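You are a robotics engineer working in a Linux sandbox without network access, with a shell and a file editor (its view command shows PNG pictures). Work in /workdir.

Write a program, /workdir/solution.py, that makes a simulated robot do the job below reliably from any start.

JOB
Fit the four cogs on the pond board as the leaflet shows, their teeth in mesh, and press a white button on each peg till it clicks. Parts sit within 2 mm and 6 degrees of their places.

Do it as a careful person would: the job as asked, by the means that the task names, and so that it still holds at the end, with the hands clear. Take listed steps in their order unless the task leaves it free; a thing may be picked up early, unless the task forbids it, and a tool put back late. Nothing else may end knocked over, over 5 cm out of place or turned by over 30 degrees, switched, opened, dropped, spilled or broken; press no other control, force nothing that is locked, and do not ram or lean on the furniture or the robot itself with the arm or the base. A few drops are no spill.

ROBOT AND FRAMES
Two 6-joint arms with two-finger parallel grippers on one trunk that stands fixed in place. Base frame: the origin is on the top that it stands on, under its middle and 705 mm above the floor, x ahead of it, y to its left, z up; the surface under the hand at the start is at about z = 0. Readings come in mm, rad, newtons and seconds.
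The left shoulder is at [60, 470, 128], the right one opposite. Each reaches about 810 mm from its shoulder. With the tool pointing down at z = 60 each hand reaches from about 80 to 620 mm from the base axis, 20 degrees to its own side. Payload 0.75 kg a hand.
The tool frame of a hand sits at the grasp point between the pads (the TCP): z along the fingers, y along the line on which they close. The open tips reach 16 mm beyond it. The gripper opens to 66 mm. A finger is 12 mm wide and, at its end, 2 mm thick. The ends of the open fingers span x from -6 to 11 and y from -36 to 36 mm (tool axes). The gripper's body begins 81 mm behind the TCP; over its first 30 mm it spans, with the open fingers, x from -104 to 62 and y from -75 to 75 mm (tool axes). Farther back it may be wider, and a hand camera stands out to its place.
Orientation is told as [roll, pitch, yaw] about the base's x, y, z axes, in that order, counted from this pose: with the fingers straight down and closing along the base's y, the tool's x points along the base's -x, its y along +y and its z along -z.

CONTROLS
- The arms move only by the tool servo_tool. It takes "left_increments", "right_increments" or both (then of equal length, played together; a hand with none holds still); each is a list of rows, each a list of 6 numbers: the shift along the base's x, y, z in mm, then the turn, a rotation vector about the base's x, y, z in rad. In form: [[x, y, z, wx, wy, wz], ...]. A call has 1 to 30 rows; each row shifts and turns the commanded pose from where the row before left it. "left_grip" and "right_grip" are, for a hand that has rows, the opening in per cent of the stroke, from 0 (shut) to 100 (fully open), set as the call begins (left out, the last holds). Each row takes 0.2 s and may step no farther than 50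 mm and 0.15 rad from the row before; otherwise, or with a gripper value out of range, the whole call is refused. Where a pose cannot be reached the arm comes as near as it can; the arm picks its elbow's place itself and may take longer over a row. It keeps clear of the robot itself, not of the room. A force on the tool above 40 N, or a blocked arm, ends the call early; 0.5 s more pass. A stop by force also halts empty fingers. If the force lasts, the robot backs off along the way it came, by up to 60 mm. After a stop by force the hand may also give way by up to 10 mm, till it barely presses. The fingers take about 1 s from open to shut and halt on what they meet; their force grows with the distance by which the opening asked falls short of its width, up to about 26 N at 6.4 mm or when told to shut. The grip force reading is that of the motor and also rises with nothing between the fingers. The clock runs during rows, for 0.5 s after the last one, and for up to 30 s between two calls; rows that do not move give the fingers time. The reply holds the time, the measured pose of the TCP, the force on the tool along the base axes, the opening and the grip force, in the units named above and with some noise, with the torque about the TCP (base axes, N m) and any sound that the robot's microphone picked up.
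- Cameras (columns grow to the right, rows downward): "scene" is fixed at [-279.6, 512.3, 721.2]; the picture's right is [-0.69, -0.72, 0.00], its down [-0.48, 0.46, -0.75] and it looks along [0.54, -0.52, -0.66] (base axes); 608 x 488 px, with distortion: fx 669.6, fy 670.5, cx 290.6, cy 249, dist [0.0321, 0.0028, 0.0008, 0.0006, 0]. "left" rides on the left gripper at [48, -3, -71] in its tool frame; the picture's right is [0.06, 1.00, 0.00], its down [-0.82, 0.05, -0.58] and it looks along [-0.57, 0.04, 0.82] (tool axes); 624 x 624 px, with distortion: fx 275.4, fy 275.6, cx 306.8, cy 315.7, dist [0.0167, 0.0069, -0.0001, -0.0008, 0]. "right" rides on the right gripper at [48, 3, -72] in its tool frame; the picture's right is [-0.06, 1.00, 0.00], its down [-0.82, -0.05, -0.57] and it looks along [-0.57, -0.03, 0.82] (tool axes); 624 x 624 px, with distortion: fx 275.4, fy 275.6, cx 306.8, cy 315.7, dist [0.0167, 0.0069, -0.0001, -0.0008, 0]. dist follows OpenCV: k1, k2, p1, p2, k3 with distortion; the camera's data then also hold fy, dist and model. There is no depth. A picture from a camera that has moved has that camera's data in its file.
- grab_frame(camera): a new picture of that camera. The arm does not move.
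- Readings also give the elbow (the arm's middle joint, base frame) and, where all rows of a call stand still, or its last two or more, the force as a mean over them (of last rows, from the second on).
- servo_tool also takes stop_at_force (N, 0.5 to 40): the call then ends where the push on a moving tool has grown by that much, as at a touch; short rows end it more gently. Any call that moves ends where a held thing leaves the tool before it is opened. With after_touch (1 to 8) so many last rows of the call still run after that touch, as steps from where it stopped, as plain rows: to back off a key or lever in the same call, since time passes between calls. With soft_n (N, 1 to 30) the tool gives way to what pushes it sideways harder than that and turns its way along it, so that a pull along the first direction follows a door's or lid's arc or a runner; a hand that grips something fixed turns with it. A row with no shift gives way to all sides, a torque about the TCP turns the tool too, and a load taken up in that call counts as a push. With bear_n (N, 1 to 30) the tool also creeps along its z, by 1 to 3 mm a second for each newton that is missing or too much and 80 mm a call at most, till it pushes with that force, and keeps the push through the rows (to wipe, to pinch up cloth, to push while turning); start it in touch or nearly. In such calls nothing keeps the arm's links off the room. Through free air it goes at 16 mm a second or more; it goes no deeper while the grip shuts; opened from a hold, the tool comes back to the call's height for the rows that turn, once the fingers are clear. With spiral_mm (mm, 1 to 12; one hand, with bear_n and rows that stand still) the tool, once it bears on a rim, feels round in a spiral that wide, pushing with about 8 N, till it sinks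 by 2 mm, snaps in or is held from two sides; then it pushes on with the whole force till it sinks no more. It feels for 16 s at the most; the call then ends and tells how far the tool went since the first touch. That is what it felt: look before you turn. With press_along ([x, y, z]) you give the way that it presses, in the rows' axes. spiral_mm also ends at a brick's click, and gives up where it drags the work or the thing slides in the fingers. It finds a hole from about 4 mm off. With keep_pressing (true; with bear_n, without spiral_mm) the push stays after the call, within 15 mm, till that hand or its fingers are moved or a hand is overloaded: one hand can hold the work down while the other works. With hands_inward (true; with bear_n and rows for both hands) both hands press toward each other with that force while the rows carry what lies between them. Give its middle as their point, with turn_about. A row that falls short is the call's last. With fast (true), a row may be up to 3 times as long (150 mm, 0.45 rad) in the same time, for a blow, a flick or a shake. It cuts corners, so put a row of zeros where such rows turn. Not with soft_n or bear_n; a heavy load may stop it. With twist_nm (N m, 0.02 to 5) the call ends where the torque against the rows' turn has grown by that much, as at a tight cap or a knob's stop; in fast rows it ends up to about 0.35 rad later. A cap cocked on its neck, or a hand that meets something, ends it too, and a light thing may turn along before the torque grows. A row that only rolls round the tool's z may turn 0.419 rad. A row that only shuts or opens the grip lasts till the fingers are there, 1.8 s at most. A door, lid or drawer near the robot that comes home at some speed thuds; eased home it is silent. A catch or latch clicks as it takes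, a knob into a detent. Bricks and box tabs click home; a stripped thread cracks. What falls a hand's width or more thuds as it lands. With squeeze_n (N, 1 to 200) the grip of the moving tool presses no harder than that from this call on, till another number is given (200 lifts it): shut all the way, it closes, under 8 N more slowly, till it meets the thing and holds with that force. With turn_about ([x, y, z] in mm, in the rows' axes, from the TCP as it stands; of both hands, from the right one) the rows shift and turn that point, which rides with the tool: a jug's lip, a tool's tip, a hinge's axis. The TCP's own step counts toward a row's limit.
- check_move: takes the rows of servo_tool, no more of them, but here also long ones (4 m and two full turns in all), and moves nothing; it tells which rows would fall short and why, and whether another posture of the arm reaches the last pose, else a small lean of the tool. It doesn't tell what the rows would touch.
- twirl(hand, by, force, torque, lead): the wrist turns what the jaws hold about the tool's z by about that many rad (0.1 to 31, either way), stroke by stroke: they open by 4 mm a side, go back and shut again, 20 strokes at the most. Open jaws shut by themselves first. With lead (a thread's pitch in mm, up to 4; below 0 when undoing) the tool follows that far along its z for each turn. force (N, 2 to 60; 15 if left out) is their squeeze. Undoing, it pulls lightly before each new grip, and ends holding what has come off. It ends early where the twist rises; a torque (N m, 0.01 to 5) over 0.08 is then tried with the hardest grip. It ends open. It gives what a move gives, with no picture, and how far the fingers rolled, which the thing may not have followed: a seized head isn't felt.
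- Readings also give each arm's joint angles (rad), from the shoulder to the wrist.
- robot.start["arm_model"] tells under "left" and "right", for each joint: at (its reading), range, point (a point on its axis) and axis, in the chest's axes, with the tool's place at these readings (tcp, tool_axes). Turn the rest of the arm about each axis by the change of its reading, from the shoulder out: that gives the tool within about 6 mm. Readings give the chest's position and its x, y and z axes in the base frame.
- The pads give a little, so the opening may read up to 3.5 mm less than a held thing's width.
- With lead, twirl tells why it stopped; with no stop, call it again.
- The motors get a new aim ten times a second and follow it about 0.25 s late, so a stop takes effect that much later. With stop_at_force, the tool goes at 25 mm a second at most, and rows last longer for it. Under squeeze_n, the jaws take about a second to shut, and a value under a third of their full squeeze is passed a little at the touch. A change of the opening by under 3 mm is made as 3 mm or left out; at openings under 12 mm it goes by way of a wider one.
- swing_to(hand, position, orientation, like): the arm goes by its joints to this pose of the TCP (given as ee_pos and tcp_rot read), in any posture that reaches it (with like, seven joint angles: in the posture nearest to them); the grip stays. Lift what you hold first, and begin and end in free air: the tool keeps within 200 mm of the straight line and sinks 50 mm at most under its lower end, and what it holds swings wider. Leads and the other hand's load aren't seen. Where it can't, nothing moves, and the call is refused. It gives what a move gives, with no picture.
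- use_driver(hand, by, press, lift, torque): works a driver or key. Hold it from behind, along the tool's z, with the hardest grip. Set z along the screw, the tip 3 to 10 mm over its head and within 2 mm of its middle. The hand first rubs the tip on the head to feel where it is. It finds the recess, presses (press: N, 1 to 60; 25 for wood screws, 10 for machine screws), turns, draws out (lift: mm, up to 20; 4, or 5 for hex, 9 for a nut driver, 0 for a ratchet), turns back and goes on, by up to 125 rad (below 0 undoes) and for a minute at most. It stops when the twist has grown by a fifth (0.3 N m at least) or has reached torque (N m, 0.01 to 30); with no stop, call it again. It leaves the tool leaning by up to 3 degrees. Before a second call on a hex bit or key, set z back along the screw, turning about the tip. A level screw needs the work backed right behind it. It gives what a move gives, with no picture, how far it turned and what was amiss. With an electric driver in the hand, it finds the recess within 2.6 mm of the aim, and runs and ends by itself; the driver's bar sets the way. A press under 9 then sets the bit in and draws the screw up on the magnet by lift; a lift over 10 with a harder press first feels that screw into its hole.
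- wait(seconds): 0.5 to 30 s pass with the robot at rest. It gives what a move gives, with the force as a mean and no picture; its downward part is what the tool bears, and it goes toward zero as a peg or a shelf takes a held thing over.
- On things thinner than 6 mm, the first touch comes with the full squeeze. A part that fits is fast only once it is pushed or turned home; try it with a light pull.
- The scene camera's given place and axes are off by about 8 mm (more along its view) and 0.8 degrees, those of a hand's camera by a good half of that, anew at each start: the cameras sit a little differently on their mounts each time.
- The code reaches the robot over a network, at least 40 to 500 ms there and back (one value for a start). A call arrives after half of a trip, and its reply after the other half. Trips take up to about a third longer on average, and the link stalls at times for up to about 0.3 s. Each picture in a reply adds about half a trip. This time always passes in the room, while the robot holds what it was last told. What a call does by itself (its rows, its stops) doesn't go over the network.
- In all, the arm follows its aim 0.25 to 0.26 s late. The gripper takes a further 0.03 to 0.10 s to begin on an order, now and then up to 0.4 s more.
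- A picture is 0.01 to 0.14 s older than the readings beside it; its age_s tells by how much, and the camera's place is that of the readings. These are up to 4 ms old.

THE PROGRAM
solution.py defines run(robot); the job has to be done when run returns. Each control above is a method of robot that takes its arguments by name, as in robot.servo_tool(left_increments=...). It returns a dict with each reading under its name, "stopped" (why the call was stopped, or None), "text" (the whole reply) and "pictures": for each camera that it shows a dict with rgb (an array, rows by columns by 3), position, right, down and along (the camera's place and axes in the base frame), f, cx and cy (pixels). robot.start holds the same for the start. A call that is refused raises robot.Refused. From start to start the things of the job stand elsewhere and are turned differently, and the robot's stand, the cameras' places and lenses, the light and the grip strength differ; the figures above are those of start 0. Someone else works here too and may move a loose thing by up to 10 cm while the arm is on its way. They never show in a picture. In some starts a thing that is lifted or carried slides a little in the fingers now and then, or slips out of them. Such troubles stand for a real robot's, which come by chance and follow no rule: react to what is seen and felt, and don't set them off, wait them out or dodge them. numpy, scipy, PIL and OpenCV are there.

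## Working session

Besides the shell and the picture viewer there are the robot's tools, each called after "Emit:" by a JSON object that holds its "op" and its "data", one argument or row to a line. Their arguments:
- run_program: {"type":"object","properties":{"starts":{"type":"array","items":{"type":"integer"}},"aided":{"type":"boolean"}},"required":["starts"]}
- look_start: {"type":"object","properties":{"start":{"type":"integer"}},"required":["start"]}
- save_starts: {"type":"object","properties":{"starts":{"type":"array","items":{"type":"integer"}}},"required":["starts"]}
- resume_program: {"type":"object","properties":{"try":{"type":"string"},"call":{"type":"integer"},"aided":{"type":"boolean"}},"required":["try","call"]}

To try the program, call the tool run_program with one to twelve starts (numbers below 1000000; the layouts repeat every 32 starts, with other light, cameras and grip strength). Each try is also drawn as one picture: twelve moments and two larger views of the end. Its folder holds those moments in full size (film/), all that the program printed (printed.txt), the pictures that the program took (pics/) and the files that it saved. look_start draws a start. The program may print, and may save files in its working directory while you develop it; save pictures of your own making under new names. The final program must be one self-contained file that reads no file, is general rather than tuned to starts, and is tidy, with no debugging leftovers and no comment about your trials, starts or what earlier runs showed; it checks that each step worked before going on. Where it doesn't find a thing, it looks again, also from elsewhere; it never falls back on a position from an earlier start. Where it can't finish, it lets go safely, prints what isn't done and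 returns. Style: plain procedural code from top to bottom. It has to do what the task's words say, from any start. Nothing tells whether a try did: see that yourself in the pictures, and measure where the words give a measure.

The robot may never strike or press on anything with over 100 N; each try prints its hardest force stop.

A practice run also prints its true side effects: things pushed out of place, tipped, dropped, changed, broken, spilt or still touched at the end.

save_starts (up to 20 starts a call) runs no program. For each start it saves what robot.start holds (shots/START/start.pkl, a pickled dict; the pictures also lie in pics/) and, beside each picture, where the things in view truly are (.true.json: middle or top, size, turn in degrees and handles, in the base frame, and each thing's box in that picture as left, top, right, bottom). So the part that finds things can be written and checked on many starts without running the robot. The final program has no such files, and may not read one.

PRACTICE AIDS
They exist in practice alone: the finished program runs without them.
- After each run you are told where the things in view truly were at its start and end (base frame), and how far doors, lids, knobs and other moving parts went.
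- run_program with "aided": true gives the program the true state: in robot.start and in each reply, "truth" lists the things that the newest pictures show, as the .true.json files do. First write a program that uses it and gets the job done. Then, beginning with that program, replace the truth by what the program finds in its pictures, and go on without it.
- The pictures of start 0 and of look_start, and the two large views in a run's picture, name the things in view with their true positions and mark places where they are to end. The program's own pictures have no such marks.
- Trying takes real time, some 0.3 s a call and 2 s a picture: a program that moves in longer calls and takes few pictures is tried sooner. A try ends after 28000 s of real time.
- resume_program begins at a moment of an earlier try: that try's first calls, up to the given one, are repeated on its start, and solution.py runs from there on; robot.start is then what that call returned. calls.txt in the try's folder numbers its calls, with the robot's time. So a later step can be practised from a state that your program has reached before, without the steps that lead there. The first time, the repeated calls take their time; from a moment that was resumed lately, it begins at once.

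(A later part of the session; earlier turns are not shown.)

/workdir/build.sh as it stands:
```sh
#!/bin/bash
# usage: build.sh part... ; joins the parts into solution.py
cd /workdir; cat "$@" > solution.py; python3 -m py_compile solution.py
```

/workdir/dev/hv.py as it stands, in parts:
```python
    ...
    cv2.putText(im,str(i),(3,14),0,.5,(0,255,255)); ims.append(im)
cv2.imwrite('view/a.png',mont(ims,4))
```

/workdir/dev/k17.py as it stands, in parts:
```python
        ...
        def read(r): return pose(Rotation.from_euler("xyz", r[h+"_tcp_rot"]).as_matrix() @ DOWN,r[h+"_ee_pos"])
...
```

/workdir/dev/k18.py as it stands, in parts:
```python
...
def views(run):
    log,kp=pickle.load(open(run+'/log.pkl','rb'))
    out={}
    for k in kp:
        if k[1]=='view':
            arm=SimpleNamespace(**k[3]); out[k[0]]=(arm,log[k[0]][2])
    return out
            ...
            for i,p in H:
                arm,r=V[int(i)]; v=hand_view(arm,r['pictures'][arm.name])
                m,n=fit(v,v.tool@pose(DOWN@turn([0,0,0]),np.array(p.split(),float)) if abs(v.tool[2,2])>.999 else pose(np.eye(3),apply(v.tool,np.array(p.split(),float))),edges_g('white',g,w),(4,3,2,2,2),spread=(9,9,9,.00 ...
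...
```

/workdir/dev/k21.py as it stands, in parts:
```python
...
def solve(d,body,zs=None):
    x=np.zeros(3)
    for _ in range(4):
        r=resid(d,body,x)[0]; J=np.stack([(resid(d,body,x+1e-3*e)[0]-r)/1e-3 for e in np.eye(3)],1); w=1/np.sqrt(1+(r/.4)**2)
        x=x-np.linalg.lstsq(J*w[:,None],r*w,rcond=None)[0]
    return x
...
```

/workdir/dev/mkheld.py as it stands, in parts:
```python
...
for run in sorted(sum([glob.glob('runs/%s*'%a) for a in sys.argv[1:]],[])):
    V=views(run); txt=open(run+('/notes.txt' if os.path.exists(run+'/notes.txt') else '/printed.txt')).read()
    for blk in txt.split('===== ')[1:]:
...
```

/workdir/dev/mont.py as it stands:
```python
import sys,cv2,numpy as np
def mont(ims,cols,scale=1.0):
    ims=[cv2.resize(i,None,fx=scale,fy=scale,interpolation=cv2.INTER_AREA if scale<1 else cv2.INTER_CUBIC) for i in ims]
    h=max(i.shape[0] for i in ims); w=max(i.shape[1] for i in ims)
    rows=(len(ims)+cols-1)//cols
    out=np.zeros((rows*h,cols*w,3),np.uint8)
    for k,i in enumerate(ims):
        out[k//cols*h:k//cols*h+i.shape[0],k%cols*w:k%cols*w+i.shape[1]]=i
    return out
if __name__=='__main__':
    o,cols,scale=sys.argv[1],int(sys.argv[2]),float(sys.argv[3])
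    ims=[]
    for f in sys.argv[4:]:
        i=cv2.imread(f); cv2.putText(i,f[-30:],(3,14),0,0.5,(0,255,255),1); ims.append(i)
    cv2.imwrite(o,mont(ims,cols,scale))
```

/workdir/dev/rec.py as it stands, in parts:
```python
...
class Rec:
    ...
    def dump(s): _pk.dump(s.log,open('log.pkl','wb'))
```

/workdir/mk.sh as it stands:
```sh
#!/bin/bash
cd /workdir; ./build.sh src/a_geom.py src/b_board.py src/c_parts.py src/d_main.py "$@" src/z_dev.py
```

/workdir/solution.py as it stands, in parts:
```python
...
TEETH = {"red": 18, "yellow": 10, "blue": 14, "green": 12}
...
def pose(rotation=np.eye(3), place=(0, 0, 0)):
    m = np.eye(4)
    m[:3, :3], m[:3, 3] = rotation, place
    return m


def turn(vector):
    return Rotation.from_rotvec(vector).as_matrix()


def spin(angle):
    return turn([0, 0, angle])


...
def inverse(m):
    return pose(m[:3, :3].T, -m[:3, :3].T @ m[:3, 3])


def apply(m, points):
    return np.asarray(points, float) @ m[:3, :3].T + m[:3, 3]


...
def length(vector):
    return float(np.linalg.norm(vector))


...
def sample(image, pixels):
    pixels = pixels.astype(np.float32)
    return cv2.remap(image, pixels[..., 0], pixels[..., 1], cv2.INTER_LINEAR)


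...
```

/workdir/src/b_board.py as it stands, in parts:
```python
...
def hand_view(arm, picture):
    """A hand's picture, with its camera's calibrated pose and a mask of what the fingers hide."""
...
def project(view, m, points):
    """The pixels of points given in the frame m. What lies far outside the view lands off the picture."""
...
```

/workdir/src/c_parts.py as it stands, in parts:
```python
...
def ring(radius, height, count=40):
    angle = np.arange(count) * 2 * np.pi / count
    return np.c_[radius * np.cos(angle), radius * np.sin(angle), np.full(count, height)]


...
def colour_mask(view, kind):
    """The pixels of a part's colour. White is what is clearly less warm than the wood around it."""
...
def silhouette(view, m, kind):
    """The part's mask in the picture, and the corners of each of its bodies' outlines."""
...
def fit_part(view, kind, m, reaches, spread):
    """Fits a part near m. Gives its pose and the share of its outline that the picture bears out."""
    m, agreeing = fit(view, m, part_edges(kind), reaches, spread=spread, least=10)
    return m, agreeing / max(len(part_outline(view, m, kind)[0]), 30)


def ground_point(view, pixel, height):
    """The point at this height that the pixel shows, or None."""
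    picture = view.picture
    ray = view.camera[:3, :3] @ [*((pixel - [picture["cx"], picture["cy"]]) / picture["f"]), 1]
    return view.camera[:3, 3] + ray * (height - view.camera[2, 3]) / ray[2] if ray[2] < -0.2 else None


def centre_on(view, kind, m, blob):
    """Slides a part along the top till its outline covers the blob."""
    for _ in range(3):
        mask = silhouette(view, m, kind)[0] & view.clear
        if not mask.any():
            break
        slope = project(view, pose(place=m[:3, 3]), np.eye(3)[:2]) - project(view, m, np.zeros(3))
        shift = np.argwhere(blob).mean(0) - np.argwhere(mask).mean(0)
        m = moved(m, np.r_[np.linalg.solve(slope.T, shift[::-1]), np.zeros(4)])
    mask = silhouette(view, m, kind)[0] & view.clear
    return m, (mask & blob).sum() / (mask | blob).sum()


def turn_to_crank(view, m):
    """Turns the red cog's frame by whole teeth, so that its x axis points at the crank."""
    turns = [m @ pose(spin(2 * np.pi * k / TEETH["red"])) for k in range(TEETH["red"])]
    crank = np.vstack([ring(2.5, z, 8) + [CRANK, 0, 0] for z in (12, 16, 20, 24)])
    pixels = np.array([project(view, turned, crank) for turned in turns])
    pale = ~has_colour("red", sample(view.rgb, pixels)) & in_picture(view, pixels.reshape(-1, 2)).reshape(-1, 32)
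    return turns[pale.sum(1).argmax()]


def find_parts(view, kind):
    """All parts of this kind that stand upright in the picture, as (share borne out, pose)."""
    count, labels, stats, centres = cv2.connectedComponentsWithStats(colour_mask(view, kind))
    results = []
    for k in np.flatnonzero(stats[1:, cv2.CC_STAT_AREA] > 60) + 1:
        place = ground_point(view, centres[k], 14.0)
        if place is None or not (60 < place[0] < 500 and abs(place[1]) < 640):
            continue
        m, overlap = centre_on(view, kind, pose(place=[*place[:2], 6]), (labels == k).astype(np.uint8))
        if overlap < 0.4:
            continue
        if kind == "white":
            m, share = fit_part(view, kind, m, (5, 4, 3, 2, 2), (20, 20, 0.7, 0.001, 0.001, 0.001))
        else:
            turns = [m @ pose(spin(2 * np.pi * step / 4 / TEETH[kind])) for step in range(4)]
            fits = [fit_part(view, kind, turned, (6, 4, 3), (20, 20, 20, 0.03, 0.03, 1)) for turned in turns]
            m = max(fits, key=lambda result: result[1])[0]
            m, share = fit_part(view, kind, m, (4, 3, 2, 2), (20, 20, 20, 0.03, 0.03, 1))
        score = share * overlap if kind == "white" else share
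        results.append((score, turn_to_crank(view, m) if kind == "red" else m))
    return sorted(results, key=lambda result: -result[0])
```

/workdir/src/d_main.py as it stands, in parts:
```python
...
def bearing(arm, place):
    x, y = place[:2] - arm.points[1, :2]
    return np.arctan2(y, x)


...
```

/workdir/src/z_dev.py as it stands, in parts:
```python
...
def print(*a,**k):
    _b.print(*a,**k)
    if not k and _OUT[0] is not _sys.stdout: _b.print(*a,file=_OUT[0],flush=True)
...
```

```bash
cd /workdir; cat > dev/mkdrop.py <<'E'
import sys,pickle,re,glob,os; sys.path[:0]=['.','dev']
from k18 import *
from mont import mont
out=[]; ims=[]
for run in sorted(glob.glob('runs/016*')):
    V=views(run); txt=open(run+'/notes.txt').read(); ks=sorted(V)
    for i,kind,c,tilt in re.findall(r'\[(\d+)\] DROP (\w+) \S+ from \[[^\]]*\] to \[([^\]]*)\] tilt (\d+)',txt):
        j=ks.index(int(i)); c=np.array(eval(c))
        for n in ks[j:j+3]:
            arm,r=V[n]; out.append((run[-3:],n,kind,c,int(tilt),arm,r['pictures'][arm.name],r['truth']))
        if int(tilt)>3 or c[2]>22:
            v=hand_view(arm,r['pictures'][arm.name]); q=project(v,np.eye(4),c).astype(int); h=60 if kind=='white' else 120
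            im=np.pad(np.clip(v.rgb,0,255),((h,h),(h,h),(0,0)))[q[1]:q[1]+2*h,q[0]:q[0]+2*h,::-1]
            im=cv2.resize((255*(im/255.)**.7).astype(np.uint8),(220,220)); cv2.putText(im,f'{run[-3:]} {n} {tilt}',(3,14),0,.5,(0,255,255)); ims.append(im)
pickle.dump(out,open('/tmp/drop.pkl','wb')); cv2.imwrite('view/a.png',mont(ims,7)); print(len(out))
E
python3 dev/mkdrop.py
```

```text
144
```

View /workdir/view/a.png

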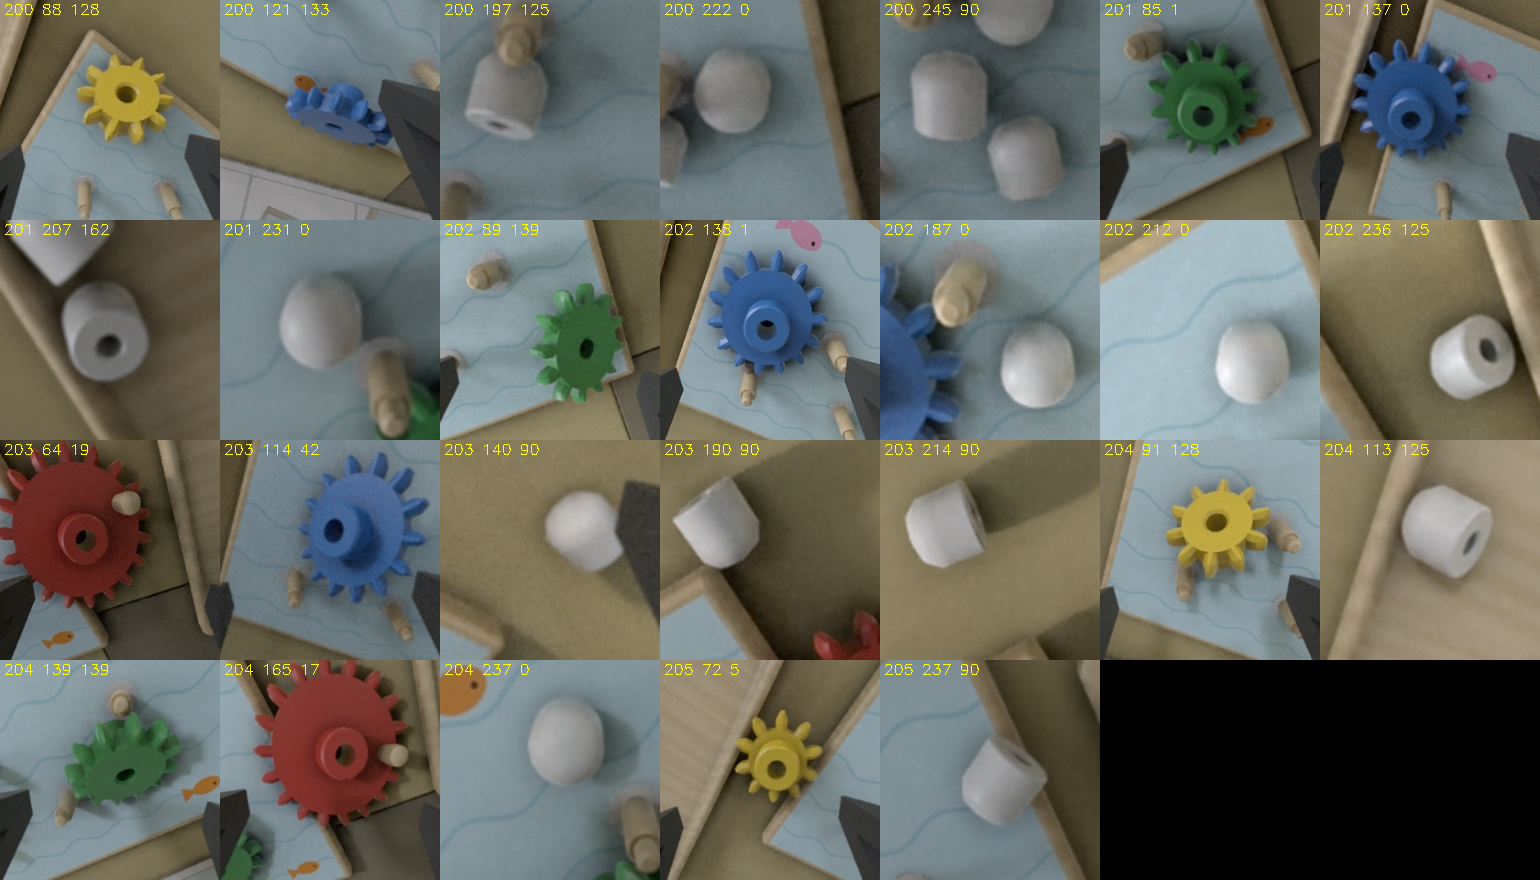

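```bash
cd /workdir; cp src/c_parts.py src/old_c_parts_015.py; python3 - <<'E'
s=open('src/c_parts.py').read()
i=s.index('def centre_on'); j=s.index('def turn_to_crank'); k=s.index('def find_parts')
s=s[:i]+'''def centre_on(view, kind, m, blob, scaling=False):
    """Slides a part along the top, and if asked along the line of sight, till its outline covers the blob."""
    aim = cv2.moments(blob)
    for _ in range(3):
        has = cv2.moments(silhouette(view, m, kind)[0] & view.clear)
        if not has["m00"]:
            break
        slope = project(view, pose(place=m[:3, 3]), np.eye(3)[:2]) - project(view, m, np.zeros(3))
        shift = [aim[key] / aim["m00"] - has[key] / has["m00"] for key in ("m10", "m01")]
        farther = (np.sqrt(has["m00"] / aim["m00"]) - 1) * (apply(m, [0, 0, 9]) - view.camera[:3, 3]) * scaling
        m = pose(m[:3, :3], m[:3, 3] + np.r_[np.linalg.solve(slope.T, shift), 0] + farther)
    mask = silhouette(view, m, kind)[0] & view.clear
    return m, cv2.countNonZero(mask & blob) / cv2.countNonZero(mask | blob)


'''+s[j:k]+'''def refine(view, kind, m, blob, free):
    """Fits a part to a blob's edges, upright or free to lie any way. Gives a score and the pose."""
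    if kind == "white":
        spread = (8, 8, 8, 0.2, 0.2, 0.001) if free else (20, 20, 0.7, 0.001, 0.001, 0.001)
        m, share = fit_part(view, kind, m, (5, 4, 3, 2, 2), spread)
    else:
        spread = (20, 20, 20, 0.3, 0.3, 1) if free else (20, 20, 20, 0.03, 0.03, 1)
        turns = [m @ pose(spin(2 * np.pi * step / 4 / TEETH[kind])) for step in range(4)]
        m = max((fit_part(view, kind, turned, (6, 4, 3), spread) for turned in turns), key=lambda result: result[1])[0]
        m, share = fit_part(view, kind, m, (4, 3, 2, 2), spread)
    return share, m


def hole_shows(view, kind, m):
    """From 0 to 1, how clearly the part's hole shows where this pose puts it."""
    sight = apply(inverse(m), view.camera[:3, 3])
    facing = sight[2] / length(sight)
    if facing > -0.15 and (kind == "white" or facing < 0.15):
        return 0.0
    height = 24 if facing > 0 else 0
    hole, rim = (sample(view.rgb, project(view, m, ring(radius, height, 12))[None])[0] for radius in (1.5, 7))
    return float(np.clip(3 * length(hole.mean(0) - np.median(rim, 0)) / length(np.median(rim, 0)), 0, 1))


def fallen_part(view, kind, place, blob):
    """The pose that best explains a blob, among all the ways in which a part comes to rest after a fall."""
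    tilts = (90, 125, 162) if kind == "white" else (20, 45, 133)
    leans = [np.eye(3)] + [turn(np.radians(tilt) * spin(k * np.pi / 6)[:, 0]) for tilt in tilts for k in range(12)]
    guesses = [centre_on(view, kind, pose(lean, place - 9 * lean[:, 2]), blob, True) for lean in leans]
    guesses[1:] = sorted(guesses[1:], key=lambda guess: -guess[1])
    results = []
    for m, overlap in guesses[:12 if kind == "white" else 7]:
        if overlap > 0.5:
            share, m = refine(view, kind, m, blob, True)
            mask = silhouette(view, m, kind)[0] & view.clear
            overlap = cv2.countNonZero(mask & blob) / cv2.countNonZero(mask | blob)
            results.append((share, overlap, hole_shows(view, kind, m), m))
    return results


def find_parts(view, kind):
    """All parts of this kind that stand upright in the picture, as (share borne out, pose)."""
    count, labels, stats, centres = cv2.connectedComponentsWithStats(colour_mask(view, kind))
    results = []
    for k in np.flatnonzero(stats[1:, cv2.CC_STAT_AREA] > 60) + 1:
        place = ground_point(view, centres[k], 14.0)
        if place is None or not (60 < place[0] < 500 and abs(place[1]) < 640):
            continue
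        blob = (labels == k).astype(np.uint8)
        m, overlap = centre_on(view, kind, pose(place=[*place[:2], 6]), blob)
        if overlap < 0.4:
            continue
        share, m = refine(view, kind, m, blob, False)
        score = share * overlap if kind == "white" else share
        results.append((score, turn_to_crank(view, m) if kind == "red" else m))
    return sorted(results, key=lambda result: -result[0])
'''
open('src/c_parts.py','w').write(s)
E
./mk.sh; cat > dev/k32.py <<'E'
import sys,pickle,time; sys.path[:0]=['.','dev']
import solution as S
from solution import *
from multiprocessing import Pool
from mont import mont
S.note=lambda *a:None
D=pickle.load(open('/tmp/drop.pkl','rb'))
def one(k):
    run,n,kind,c,tilt,arm,pic,T=D[k]; v=hand_view(arm,pic); t0=time.time()
    mask=colour_mask(v,kind)
    cnt,labels,stats,cen=cv2.connectedComponentsWithStats(mask); q=project(v,np.eye(4),c)
    ks=[i for i in range(1,cnt) if stats[i,4]>60]
    if not ks: return k,None
    i=min(ks,key=lambda i:length(cen[i]-q))
    if length(cen[i]-q)>40: return k,None
    blob=(labels==i).astype(np.uint8); R=fallen_part(v,kind,ground_point(v,cen[i],14.),blob)
    return k,(R,time.time()-t0,stats[i,4])
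if __name__=='__main__':
    with Pool(2) as P: R=P.map(one,range(len(D)))
    pickle.dump(R,open('/tmp/dropres.pkl','wb'))
E
cat > dev/k33.py <<'E'
import sys,pickle; sys.path[:0]=['.','dev']
from solution import *
D=pickle.load(open('/tmp/drop.pkl','rb')); R=pickle.load(open('/tmp/dropres.pkl','rb'))
key=eval('lambda s,o,h,m:'+sys.argv[1]); bad=[0,0,0]
for k,r in R:
    run,n,kind,c,tilt=D[k][:5]
    if not r or not r[0]: bad[k%3]+=1; print(run,n,k%3,kind,tilt,c[2],'none'); continue
    def d(x):
        m=x[3]; e=apply(m,[0,0,9 if kind=='white' else 14 if kind=='red' else 12])-c; return np.degrees(np.arccos(m[2,2])),e
    b=max(r[0],key=lambda x:key(*x)); t,e=d(b)
    if abs(t-tilt)>12 or length(e)>(5 if k%3==2 else 15):
        bad[k%3]+=1; good=[x for x in r[0] if abs(d(x)[0]-tilt)<12]
        if k%3==2 or len(sys.argv)>2: print(run,n,k%3,kind,tilt,c[2],'got',round(t),e.round(1),np.round(b[:3],2),'right:',np.round(max(good,key=lambda x:key(*x))[:3],2) if good else None)
print(bad,'time',np.mean([r[1] for k,r in R if r]))
E
OMP_NUM_THREADS=1 python3 dev/k32.py;  python3 dev/k33.py 's*o+0.15*h'
```

```text
multiprocessing.pool.RemoteTraceback: 
"""
Traceback (most recent call last):
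  File "/workdir/dev/k32.py", line 16, in one
    blob=(labels==i).astype(np.uint8); R=fallen_part(v,kind,ground_point(v,cen[i],14.),blob)
                                         ~~~~~~~~~~~^^^^^^^^^^^^^^^^^^^^^^^^^^^^^^^^^^^^^^^^
  File "/workdir/solution.py", line 677, in fallen_part
    results.append((share, overlap, hole_shows(view, kind, m), m))
                                    ~~~~~~~~~~^^^^^^^^^^^^^^^
  File "/workdir/solution.py", line 662, in hole_shows
    return float(np.clip(3 * length(hole.mean(0) - np.median(rim, 0)) / length(np.median(rim, 0)), 0, 1))
                         ~~~~~~~~~~~~~~~~~~~~~~~~~~~~~~~~~~~~~~~~~~~~~^~~~~~~~~~~~~~~~~~~~~~~~~~~
ZeroDivisionError: float division by zero
"""

The above exception was the direct cause of the following exception:

Traceback (most recent call last):
  File "/workdir/dev/k32.py", line 19, in <module>
    with Pool(2) as P: R=P.map(one,range(len(D)))
                         ~~~~~^^^^^^^^^^^^^^^^^^^
ZeroDivisionError: float division by zero
Traceback (most recent call last):
  File "/workdir/dev/k33.py", line 3, in <module>
    D=pickle.load(open('/tmp/drop.pkl','rb')); R=pickle.load(open('/tmp/dropres.pkl','rb'))
                                                             ~~~~^^^^^^^^^^^^^^^^^^^^^^^^^
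FileNotFoundError: [Errno 2] No such file or directory: '/tmp/dropres.pkl'
```

```bash
cd /workdir; sed -i 's|/ length(np.median(rim, 0)), 0, 1))|/ (length(np.median(rim, 0)) + 5), 0, 1))|' src/c_parts.py; ./mk.sh; OMP_NUM_THREADS=1 python3 dev/k32.py;  python3 dev/k33.py 's*o+0.15*h'
```

```text
200 64 2 red 0 20.0 got 1 [-2.8 -8.5  1.1] [0.63 0.92 1.  ] right: [0.63 0.92 1.  ]
200 88 2 yellow 128 34.0 got 129 [-4.3  4.   0.7] [0.77 0.88 1.  ] right: [0.77 0.88 1.  ]
200 121 2 blue 133 34.0 got 131 [  0.1  11.2 -15.1] [0.33 0.85 0.04] right: [0.33 0.85 0.04]
200 146 2 white 0 15.0 got 177 [-1.6  4.3 -5.5] [0.97 0.95 0.27] right: [0.94 0.95 0.  ]
200 172 2 green 0 18.0 got 1 [-5.7 -8.2 -0.3] [0.7  0.88 1.  ] right: [0.7  0.88 1.  ]
200 197 2 white 125 28.0 got 132 [-9.3 -7.4 -0.6] [0.83 0.86 0.46] right: [0.83 0.86 0.46]
200 222 2 white 0 27.0 got 148 [-10.7  -6.    9.4] [0.41 0.7  0.77] right: None
200 240 0 white 90 27.0 none
200 245 2 white 90 27.0 got 84 [-8.8 -7.8 -0.3] [0.93 0.97 0.  ] right: [0.93 0.97 0.  ]
201 111 2 yellow 0 18.0 got 2 [ 3.6 -8.1  0.7] [0.67 0.88 1.  ] right: [0.67 0.88 1.  ]
201 137 2 blue 0 30.0 got 2 [ 4.1 -9.2  1.8] [0.63 0.93 1.  ] right: [0.63 0.93 1.  ]
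201 159 2 white 0 15.0 got 179 [ 1.6 -7.2 -5. ] [0.83 0.9  0.4 ] right: [0.83 0.9  0.  ]
201 184 2 white 0 15.0 got 179 [-1.  -1.8 -6. ] [0.92 0.9  0.27] right: [0.91 0.9  0.  ]
201 231 2 white 0 27.0 got 108 [  0.5  -4.9 -11.5] [0.63 0.71 0.13] right: None
202 64 2 red 0 20.0 got 0 [8.3 5.7 0.9] [0.76 0.92 1.  ] right: [0.76 0.92 1.  ]
202 89 2 green 139 34.0 got 140 [10.7  6.7 -0. ] [0.83 0.92 1.  ] right: [0.83 0.92 1.  ]
202 161 2 white 0 15.0 got 180 [-3.3 -4.  -6.4] [0.92 0.96 0.27] right: [0.92 0.96 0.  ]
202 187 2 white 0 27.0 got 178 [13.8  5.8 -6.1] [0.96 0.9  0.29] right: [0.96 0.9  0.  ]
202 212 2 white 0 27.0 got 179 [11.8  5.5 -5.7] [0.92 0.93 0.11] right: [0.92 0.93 0.  ]
202 236 2 white 125 10.0 got 128 [11.4  4.7 -2.1] [1.   0.92 1.  ] right: [1.   0.92 1.  ]
203 62 1 red 19 26.0 none
203 64 2 red 19 26.0 none
203 90 2 yellow 0 18.0 got 1 [-8.9  2.2  1.2] [0.67 0.92 1.  ] right: [0.67 0.92 1.  ]
203 114 2 blue 42 47.0 none
203 140 2 white 90 9.0 got 163 [-10.3   2.9  -2.3] [0.97 0.91 0.2 ] right: [0.86 0.9  0.  ]
203 166 2 green 0 12.0 none
203 190 2 white 90 9.0 got 93 [-10.7  -9.   -1.1] [0.83 0.94 0.  ] right: [0.83 0.94 0.  ]
203 214 2 white 90 9.0 got 98 [-11.3  -9.4  -3.6] [0.87 0.93 0.35] right: [0.87 0.93 0.35]
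203 235 2 white 0 15.0 got 180 [-5.  -9.4 -6.9] [0.97 0.92 0.26] right: [0.96 0.91 0.  ]
204 65 2 blue 0 18.0 got 1 [-5.9  0.4  1.2] [0.71 0.9  1.  ] right: [0.71 0.9  1.  ]
204 91 2 yellow 128 34.0 got 128 [-7.   0.4  0.3] [0.73 0.87 1.  ] right: [0.73 0.87 1.  ]
204 113 2 white 125 16.0 got 134 [-5.7  0.  -2. ] [0.96 0.97 0.79] right: [0.96 0.97 0.79]
204 139 2 green 139 34.0 got 140 [-4.8  6.9 -0.2] [0.75 0.95 1.  ] right: [0.75 0.95 1.  ]
204 165 2 red 17 25.0 got 17 [-6.1  7.2  0.2] [0.67 0.91 1.  ] right: [0.67 0.91 1.  ]
204 190 2 white 0 15.0 got 180 [-7.3  5.  -6.9] [0.97 0.96 0.23] right: [0.96 0.96 0.  ]
204 214 2 white 0 15.0 got 180 [-6.5  6.  -6.6] [0.96 0.94 0.18] right: [0.95 0.94 0.  ]
204 237 2 white 0 27.0 got 179 [-4.2  6.3 -6.6] [0.98 0.94 0.13] right: [0.97 0.94 0.  ]
205 72 2 yellow 5 28.0 got 2 [-5.6  0.8  2.8] [0.61 0.87 1.  ] right: [0.61 0.87 1.  ]
205 95 2 blue 0 18.0 got 0 [-5.5  2.1  1.4] [0.75 0.9  1.  ] right: [0.75 0.9  1.  ]
205 117 2 white 0 15.0 got 179 [-4.3  1.9 -6.6] [0.94 0.95 0.3 ] right: [0.94 0.95 0.  ]
205 144 2 green 0 18.0 got 1 [ 4.8 -2.8  0.1] [0.67 0.88 1.  ] right: [0.67 0.88 1.  ]
205 168 2 red 0 20.0 got 1 [ 5.6 -2.4  1. ] [0.68 0.93 1.  ] right: [0.68 0.93 1.  ]
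205 192 2 white 0 15.0 got 179 [ 5.7 -1.2 -6.7] [0.99 0.93 0.13] right: [0.99 0.93 0.  ]
205 214 2 white 0 15.0 got 178 [ 5.6 -1.9 -6.9] [0.95 0.93 0.29] right: [0.93 0.94 0.  ]
[26, 25, 42] time 0.4970446263040815
```

```bash
cd /workdir; python3 - <<'E'
s=open('src/c_parts.py').read()
i=s.index('def hole_shows'); j=s.index('def fallen_part')
s=s[:i]+'''def hole_evidence(view, kind, m):
    """Above zero if the part's hole shows where this pose puts it, below zero if it should and does not."""
    sight = apply(inverse(m), view.camera[:3, 3])
    facing = sight[2] / length(sight)
    if kind == "white" and facing > 0:
        return 0.0
    hole, rim = (sample(view.rgb, project(view, m, ring(radius, 24 * (facing > 0), 16))[None])[0] for radius in (1.2, 7))
    contrast = np.sort(np.linalg.norm(rim - hole.mean(0), axis=1))[1] / (length(rim.mean(0)) + 5)
    return (min(6 * contrast, 1) - 0.4) * min(2 * abs(facing), 1)


'''+s[j:]
s=s.replace('hole_shows','hole_evidence')
open('src/c_parts.py','w').write(s)
s=open('dev/k32.py').read().replace('>40','>70'); open('dev/k32.py','w').write(s)
s=open('dev/k33.py').read().replace("-c; return","-c; arm=D[k][5]; e=spin(-bearing(arm,c))@e*[1,0,1]; return"); open('dev/k33.py','w').write(s)
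E
./mk.sh; OMP_NUM_THREADS=1 python3 dev/k32.py;  python3 dev/k33.py 's*o+0.3*h' all
cat > dev/k34.py <<'E'
from k32 import *
ims=[]
for k,(run,n,kind,c,tilt,arm,pic,T) in enumerate(D):
    if f'{run}/{n}' in sys.argv:
        v=hand_view(arm,pic); q=project(v,np.eye(4),c).astype(int); h=80; mask=colour_mask(v,kind)
        im=(255*(np.clip(v.rgb,0,255)/255.)**.7).astype(np.uint8)[...,::-1].copy()
        cv2.drawContours(im,cv2.findContours(mask,cv2.RETR_LIST,cv2.CHAIN_APPROX_NONE)[0],-1,(0,0,255))
        im=np.pad(im,((h,h),(h,h),(0,0)))[q[1]:q[1]+2*h,q[0]:q[0]+2*h]; im=cv2.resize(im,(320,320)); cv2.putText(im,f'{run} {n} {tilt}',(3,14),0,.5,(0,255,255)); ims.append(im)
cv2.imwrite('view/a.png',mont(ims,5))
E
```

```text
200 116 0 blue 133 34.0 got 126 [ 16.5  -0.  -40.5] [0.35 0.76 0.01] right: [0.35 0.76 0.01]
200 121 2 blue 133 34.0 got 131 [  9.2   0.  -15.1] [ 0.33  0.85 -0.17] right: [ 0.33  0.85 -0.17]
200 144 1 white 0 15.0 got 177 [ 2.7  0.  -7.9] [0.96 0.94 0.01] right: [0.95 0.94 0.  ]
200 146 2 white 0 15.0 got 177 [ 2.4  0.  -5.5] [ 0.97  0.95 -0.01] right: [0.94 0.95 0.  ]
200 192 0 white 125 28.0 got 106 [-0.4 -0.  -4.2] [0.66 0.69 0.22] right: [0.48 0.67 0.42]
200 220 1 white 0 27.0 got 175 [ 0.4 -0.  -4.3] [ 0.86  0.75 -0.28] right: None
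200 222 2 white 0 27.0 got 144 [-3.2 -0.  13.7] [0.38 0.67 0.32] right: None
200 240 0 white 90 27.0 none
200 243 1 white 90 27.0 got 131 [ 1.3 -0.  -3.2] [0.98 0.96 0.07] right: [0.94 0.96 0.  ]
200 245 2 white 90 27.0 got 136 [ 1.2 -0.  -1.3] [0.87 0.97 0.26] right: [0.93 0.97 0.  ]
201 111 2 yellow 0 18.0 got 2 [-5.3 -0.   0.7] [0.67 0.88 0.6 ] right: [0.67 0.88 0.6 ]
201 137 2 blue 0 30.0 got 2 [-5.4 -0.   1.8] [0.63 0.93 0.6 ] right: [0.63 0.93 0.6 ]
201 154 0 white 0 15.0 got 156 [-6.7 -0.  -3.5] [0.87 0.79 0.57] right: [0.89 0.79 0.  ]
201 157 1 white 0 15.0 got 180 [-4.8 -0.  -6.2] [0.8  0.88 0.3 ] right: [0.8  0.88 0.  ]
201 159 2 white 0 15.0 got 180 [-4.8 -0.  -5.1] [0.83 0.9  0.25] right: [0.83 0.9  0.  ]
201 182 1 white 0 15.0 got 165 [ 0.1 -0.   1.8] [0.78 0.88 0.4 ] right: [0.91 0.88 0.  ]
201 184 2 white 0 15.0 got 179 [ 0.7 -0.  -6.4] [0.92 0.9  0.2 ] right: [0.91 0.9  0.  ]
201 226 0 white 0 27.0 got 175 [ -0.7  -0.  -10.3] [0.81 0.78 0.2 ] right: [0.84 0.78 0.  ]
201 229 1 white 0 27.0 got 174 [-0.2 -0.  -3.7] [0.85 0.72 0.42] right: [0.9 0.7 0. ]
201 231 2 white 0 27.0 got 156 [-1.7 -0.   2.9] [0.46 0.7  0.39] right: None
202 136 1 blue 1 31.0 got 178 [ -4.1  -0.  -14.8] [0.79 0.93 0.6 ] right: [0.79 0.93 0.6 ]
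202 156 0 white 0 15.0 got 179 [ -5.4  -0.  -11.6] [0.93 0.92 0.03] right: [0.91 0.91 0.  ]
202 159 1 white 0 15.0 got 180 [-5.3  0.  -7.7] [0.95 0.94 0.23] right: [0.95 0.95 0.  ]
202 161 2 white 0 15.0 got 180 [-5.1  0.  -6.5] [0.92 0.95 0.06] right: [0.92 0.96 0.  ]
202 182 0 white 0 27.0 got 161 [ 1.5  0.  -5.1] [0.77 0.94 0.2 ] right: [0.84 0.94 0.  ]
202 207 0 white 0 27.0 got 177 [  0.2   0.  -11. ] [0.95 0.96 0.09] right: [0.92 0.96 0.  ]
202 210 1 white 0 27.0 got 179 [ 1.4  0.  -6.6] [0.91 0.92 0.13] right: [0.91 0.93 0.  ]
202 212 2 white 0 27.0 got 178 [ 1.1  0.  -5.9] [0.91 0.92 0.11] right: [0.92 0.93 0.  ]
203 85 0 yellow 0 18.0 got 174 [ -2.7   0.  -16.1] [0.64 0.88 0.6 ] right: [0.62 0.88 0.6 ]
203 88 1 yellow 0 18.0 got 176 [ -2.8   0.  -14. ] [0.68 0.9  0.6 ] right: [0.67 0.9  0.6 ]
203 112 1 blue 42 47.0 got 138 [  5.3   0.  -10.1] [ 0.82  0.95 -0.17] right: None
203 114 2 blue 42 47.0 got 156 [  4.6   0.  -14.3] [0.21 0.84 0.6 ] right: None
203 134 0 white 90 9.0 got 140 [-5.   0.   9.6] [0.78 0.93 0.49] right: [0.76 0.93 0.  ]
203 137 1 white 90 9.0 got 117 [ 6.1  0.  -6.4] [0.79 0.87 0.52] right: [0.81 0.89 0.  ]
203 140 2 white 90 9.0 got 111 [ 4.8  0.  -2.8] [0.78 0.9  0.6 ] right: [0.86 0.9  0.  ]
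203 209 0 white 90 9.0 got 116 [  0.1  -0.  -17.2] [0.83 0.91 0.38] right: [0.84 0.9  0.  ]
203 214 2 white 90 9.0 got 98 [ 4.5 -0.  -3.6] [0.87 0.93 0.04] right: [0.87 0.93 0.04]
203 233 1 white 0 15.0 got 180 [-0.8 -0.  -7.6] [0.95 0.93 0.24] right: [0.93 0.93 0.  ]
203 235 2 white 0 15.0 got 180 [-0.4 -0.  -6.9] [0.97 0.92 0.16] right: [0.96 0.91 0.  ]
204 63 1 blue 0 18.0 got 178 [ -3.1   0.  -14. ] [0.8  0.89 0.6 ] right: [0.8  0.89 0.6 ]
204 139 2 green 139 34.0 got 140 [-8.4  0.  -0.2] [0.75 0.95 0.6 ] right: [0.75 0.95 0.6 ]
204 165 2 red 17 25.0 got 17 [-9.5  0.   0.2] [0.67 0.91 0.6 ] right: [0.67 0.91 0.6 ]
204 185 0 white 0 15.0 got 66 [-10.9   0.  -11.2] [0.96 0.93 0.  ] right: [0.94 0.95 0.  ]
204 190 2 white 0 15.0 got 0 [-8.8 -0.  -1.1] [0.96 0.96 0.  ] right: [0.96 0.96 0.  ]
204 214 2 white 0 15.0 got 0 [-8.8 -0.  -0.8] [0.95 0.94 0.  ] right: [0.95 0.94 0.  ]
204 237 2 white 0 27.0 got 1 [-7.5 -0.  -0.9] [0.97 0.94 0.  ] right: [0.97 0.94 0.  ]
205 70 1 yellow 5 28.0 got 173 [ -1.1   0.  -11.6] [0.62 0.86 0.6 ] right: [0.6  0.86 0.6 ]
205 90 0 blue 0 18.0 got 178 [ -2.9   0.  -14.5] [0.82 0.89 0.6 ] right: [0.8  0.89 0.6 ]
205 144 2 green 0 18.0 got 179 [  5.5   0.  -14.9] [0.68 0.88 0.6 ] right: [0.67 0.88 0.6 ]
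205 168 2 red 0 20.0 got 1 [ 6.1 -0.   1. ] [0.68 0.93 0.6 ] right: [0.68 0.93 0.6 ]
205 214 2 white 0 15.0 got 1 [ 5.4  0.  -0.9] [0.93 0.94 0.  ] right: [0.93 0.94 0.  ]
[13, 15, 23] time 0.4616963581906425
```

```bash
cd /workdir; python3 - <<'E'
s=open('src/c_parts.py').read()
s=s.replace('''    contrast = np.sort(np.linalg.norm(rim - hole.mean(0), axis=1))[1] / (length(rim.mean(0)) + 5)
''','''    steps = np.maximum(rim - hole.mean(0), 0) if kind == "white" else rim - hole.mean(0)
    contrast = np.sort(np.linalg.norm(steps, axis=1))[1] / (length(rim.mean(0)) + 5)
''')
open('src/c_parts.py','w').write(s)
s=open('dev/k33.py').read().replace("*[1,0,1]","*[.4,0,1]"); open('dev/k33.py','w').write(s)
E
./mk.sh; OMP_NUM_THREADS=1 python3 dev/k32.py;  python3 dev/k33.py 's*o+0.3*h+0.05*(m[2,2]>.95)-(m[2,2]<(-.985 if kind=="white" else -.85))' all; python3 dev/k34.py 200/192 200/220 200/222 200/240 200/245 201/229 201/231 202/187 203/140 204/237
```

```text
200 116 0 blue 133 34.0 got 126 [  6.6  -0.  -40.5] [0.35 0.76 0.01] right: [0.35 0.76 0.01]
200 121 2 blue 133 34.0 got 131 [  3.7   0.  -15.1] [ 0.33  0.85 -0.17] right: [ 0.33  0.85 -0.17]
200 192 0 white 125 28.0 got 106 [-0.2 -0.  -4.2] [0.66 0.69 0.22] right: [ 0.48  0.67 -0.28]
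200 220 1 white 0 27.0 got 62 [-0.8 -0.   9.3] [0.56 0.7  0.  ] right: None
200 222 2 white 0 27.0 got 71 [-1.  -0.   9.3] [0.4  0.72 0.  ] right: None
200 240 0 white 90 27.0 none
201 231 2 white 0 27.0 got 79 [ 1.3 -0.  -8.3] [0.56 0.71 0.  ] right: None
203 112 1 blue 42 47.0 got 138 [  2.1   0.  -10.1] [ 0.82  0.95 -0.17] right: None
203 114 2 blue 42 47.0 got 1 [1.2 0.  0.9] [0.19 0.83 0.1 ] right: None
203 137 1 white 90 9.0 got 10 [ 1.3  0.  -1. ] [0.84 0.89 0.  ] right: [0.81 0.89 0.  ]
203 140 2 white 90 9.0 got 13 [0.6 0.  2. ] [0.89 0.9  0.  ] right: [0.86 0.9  0.  ]
203 209 0 white 90 9.0 got 109 [  0.2  -0.  -12.7] [ 0.93  0.92 -0.2 ] right: [0.84 0.9  0.  ]
[4, 3, 5] time 0.47960443794727325
```

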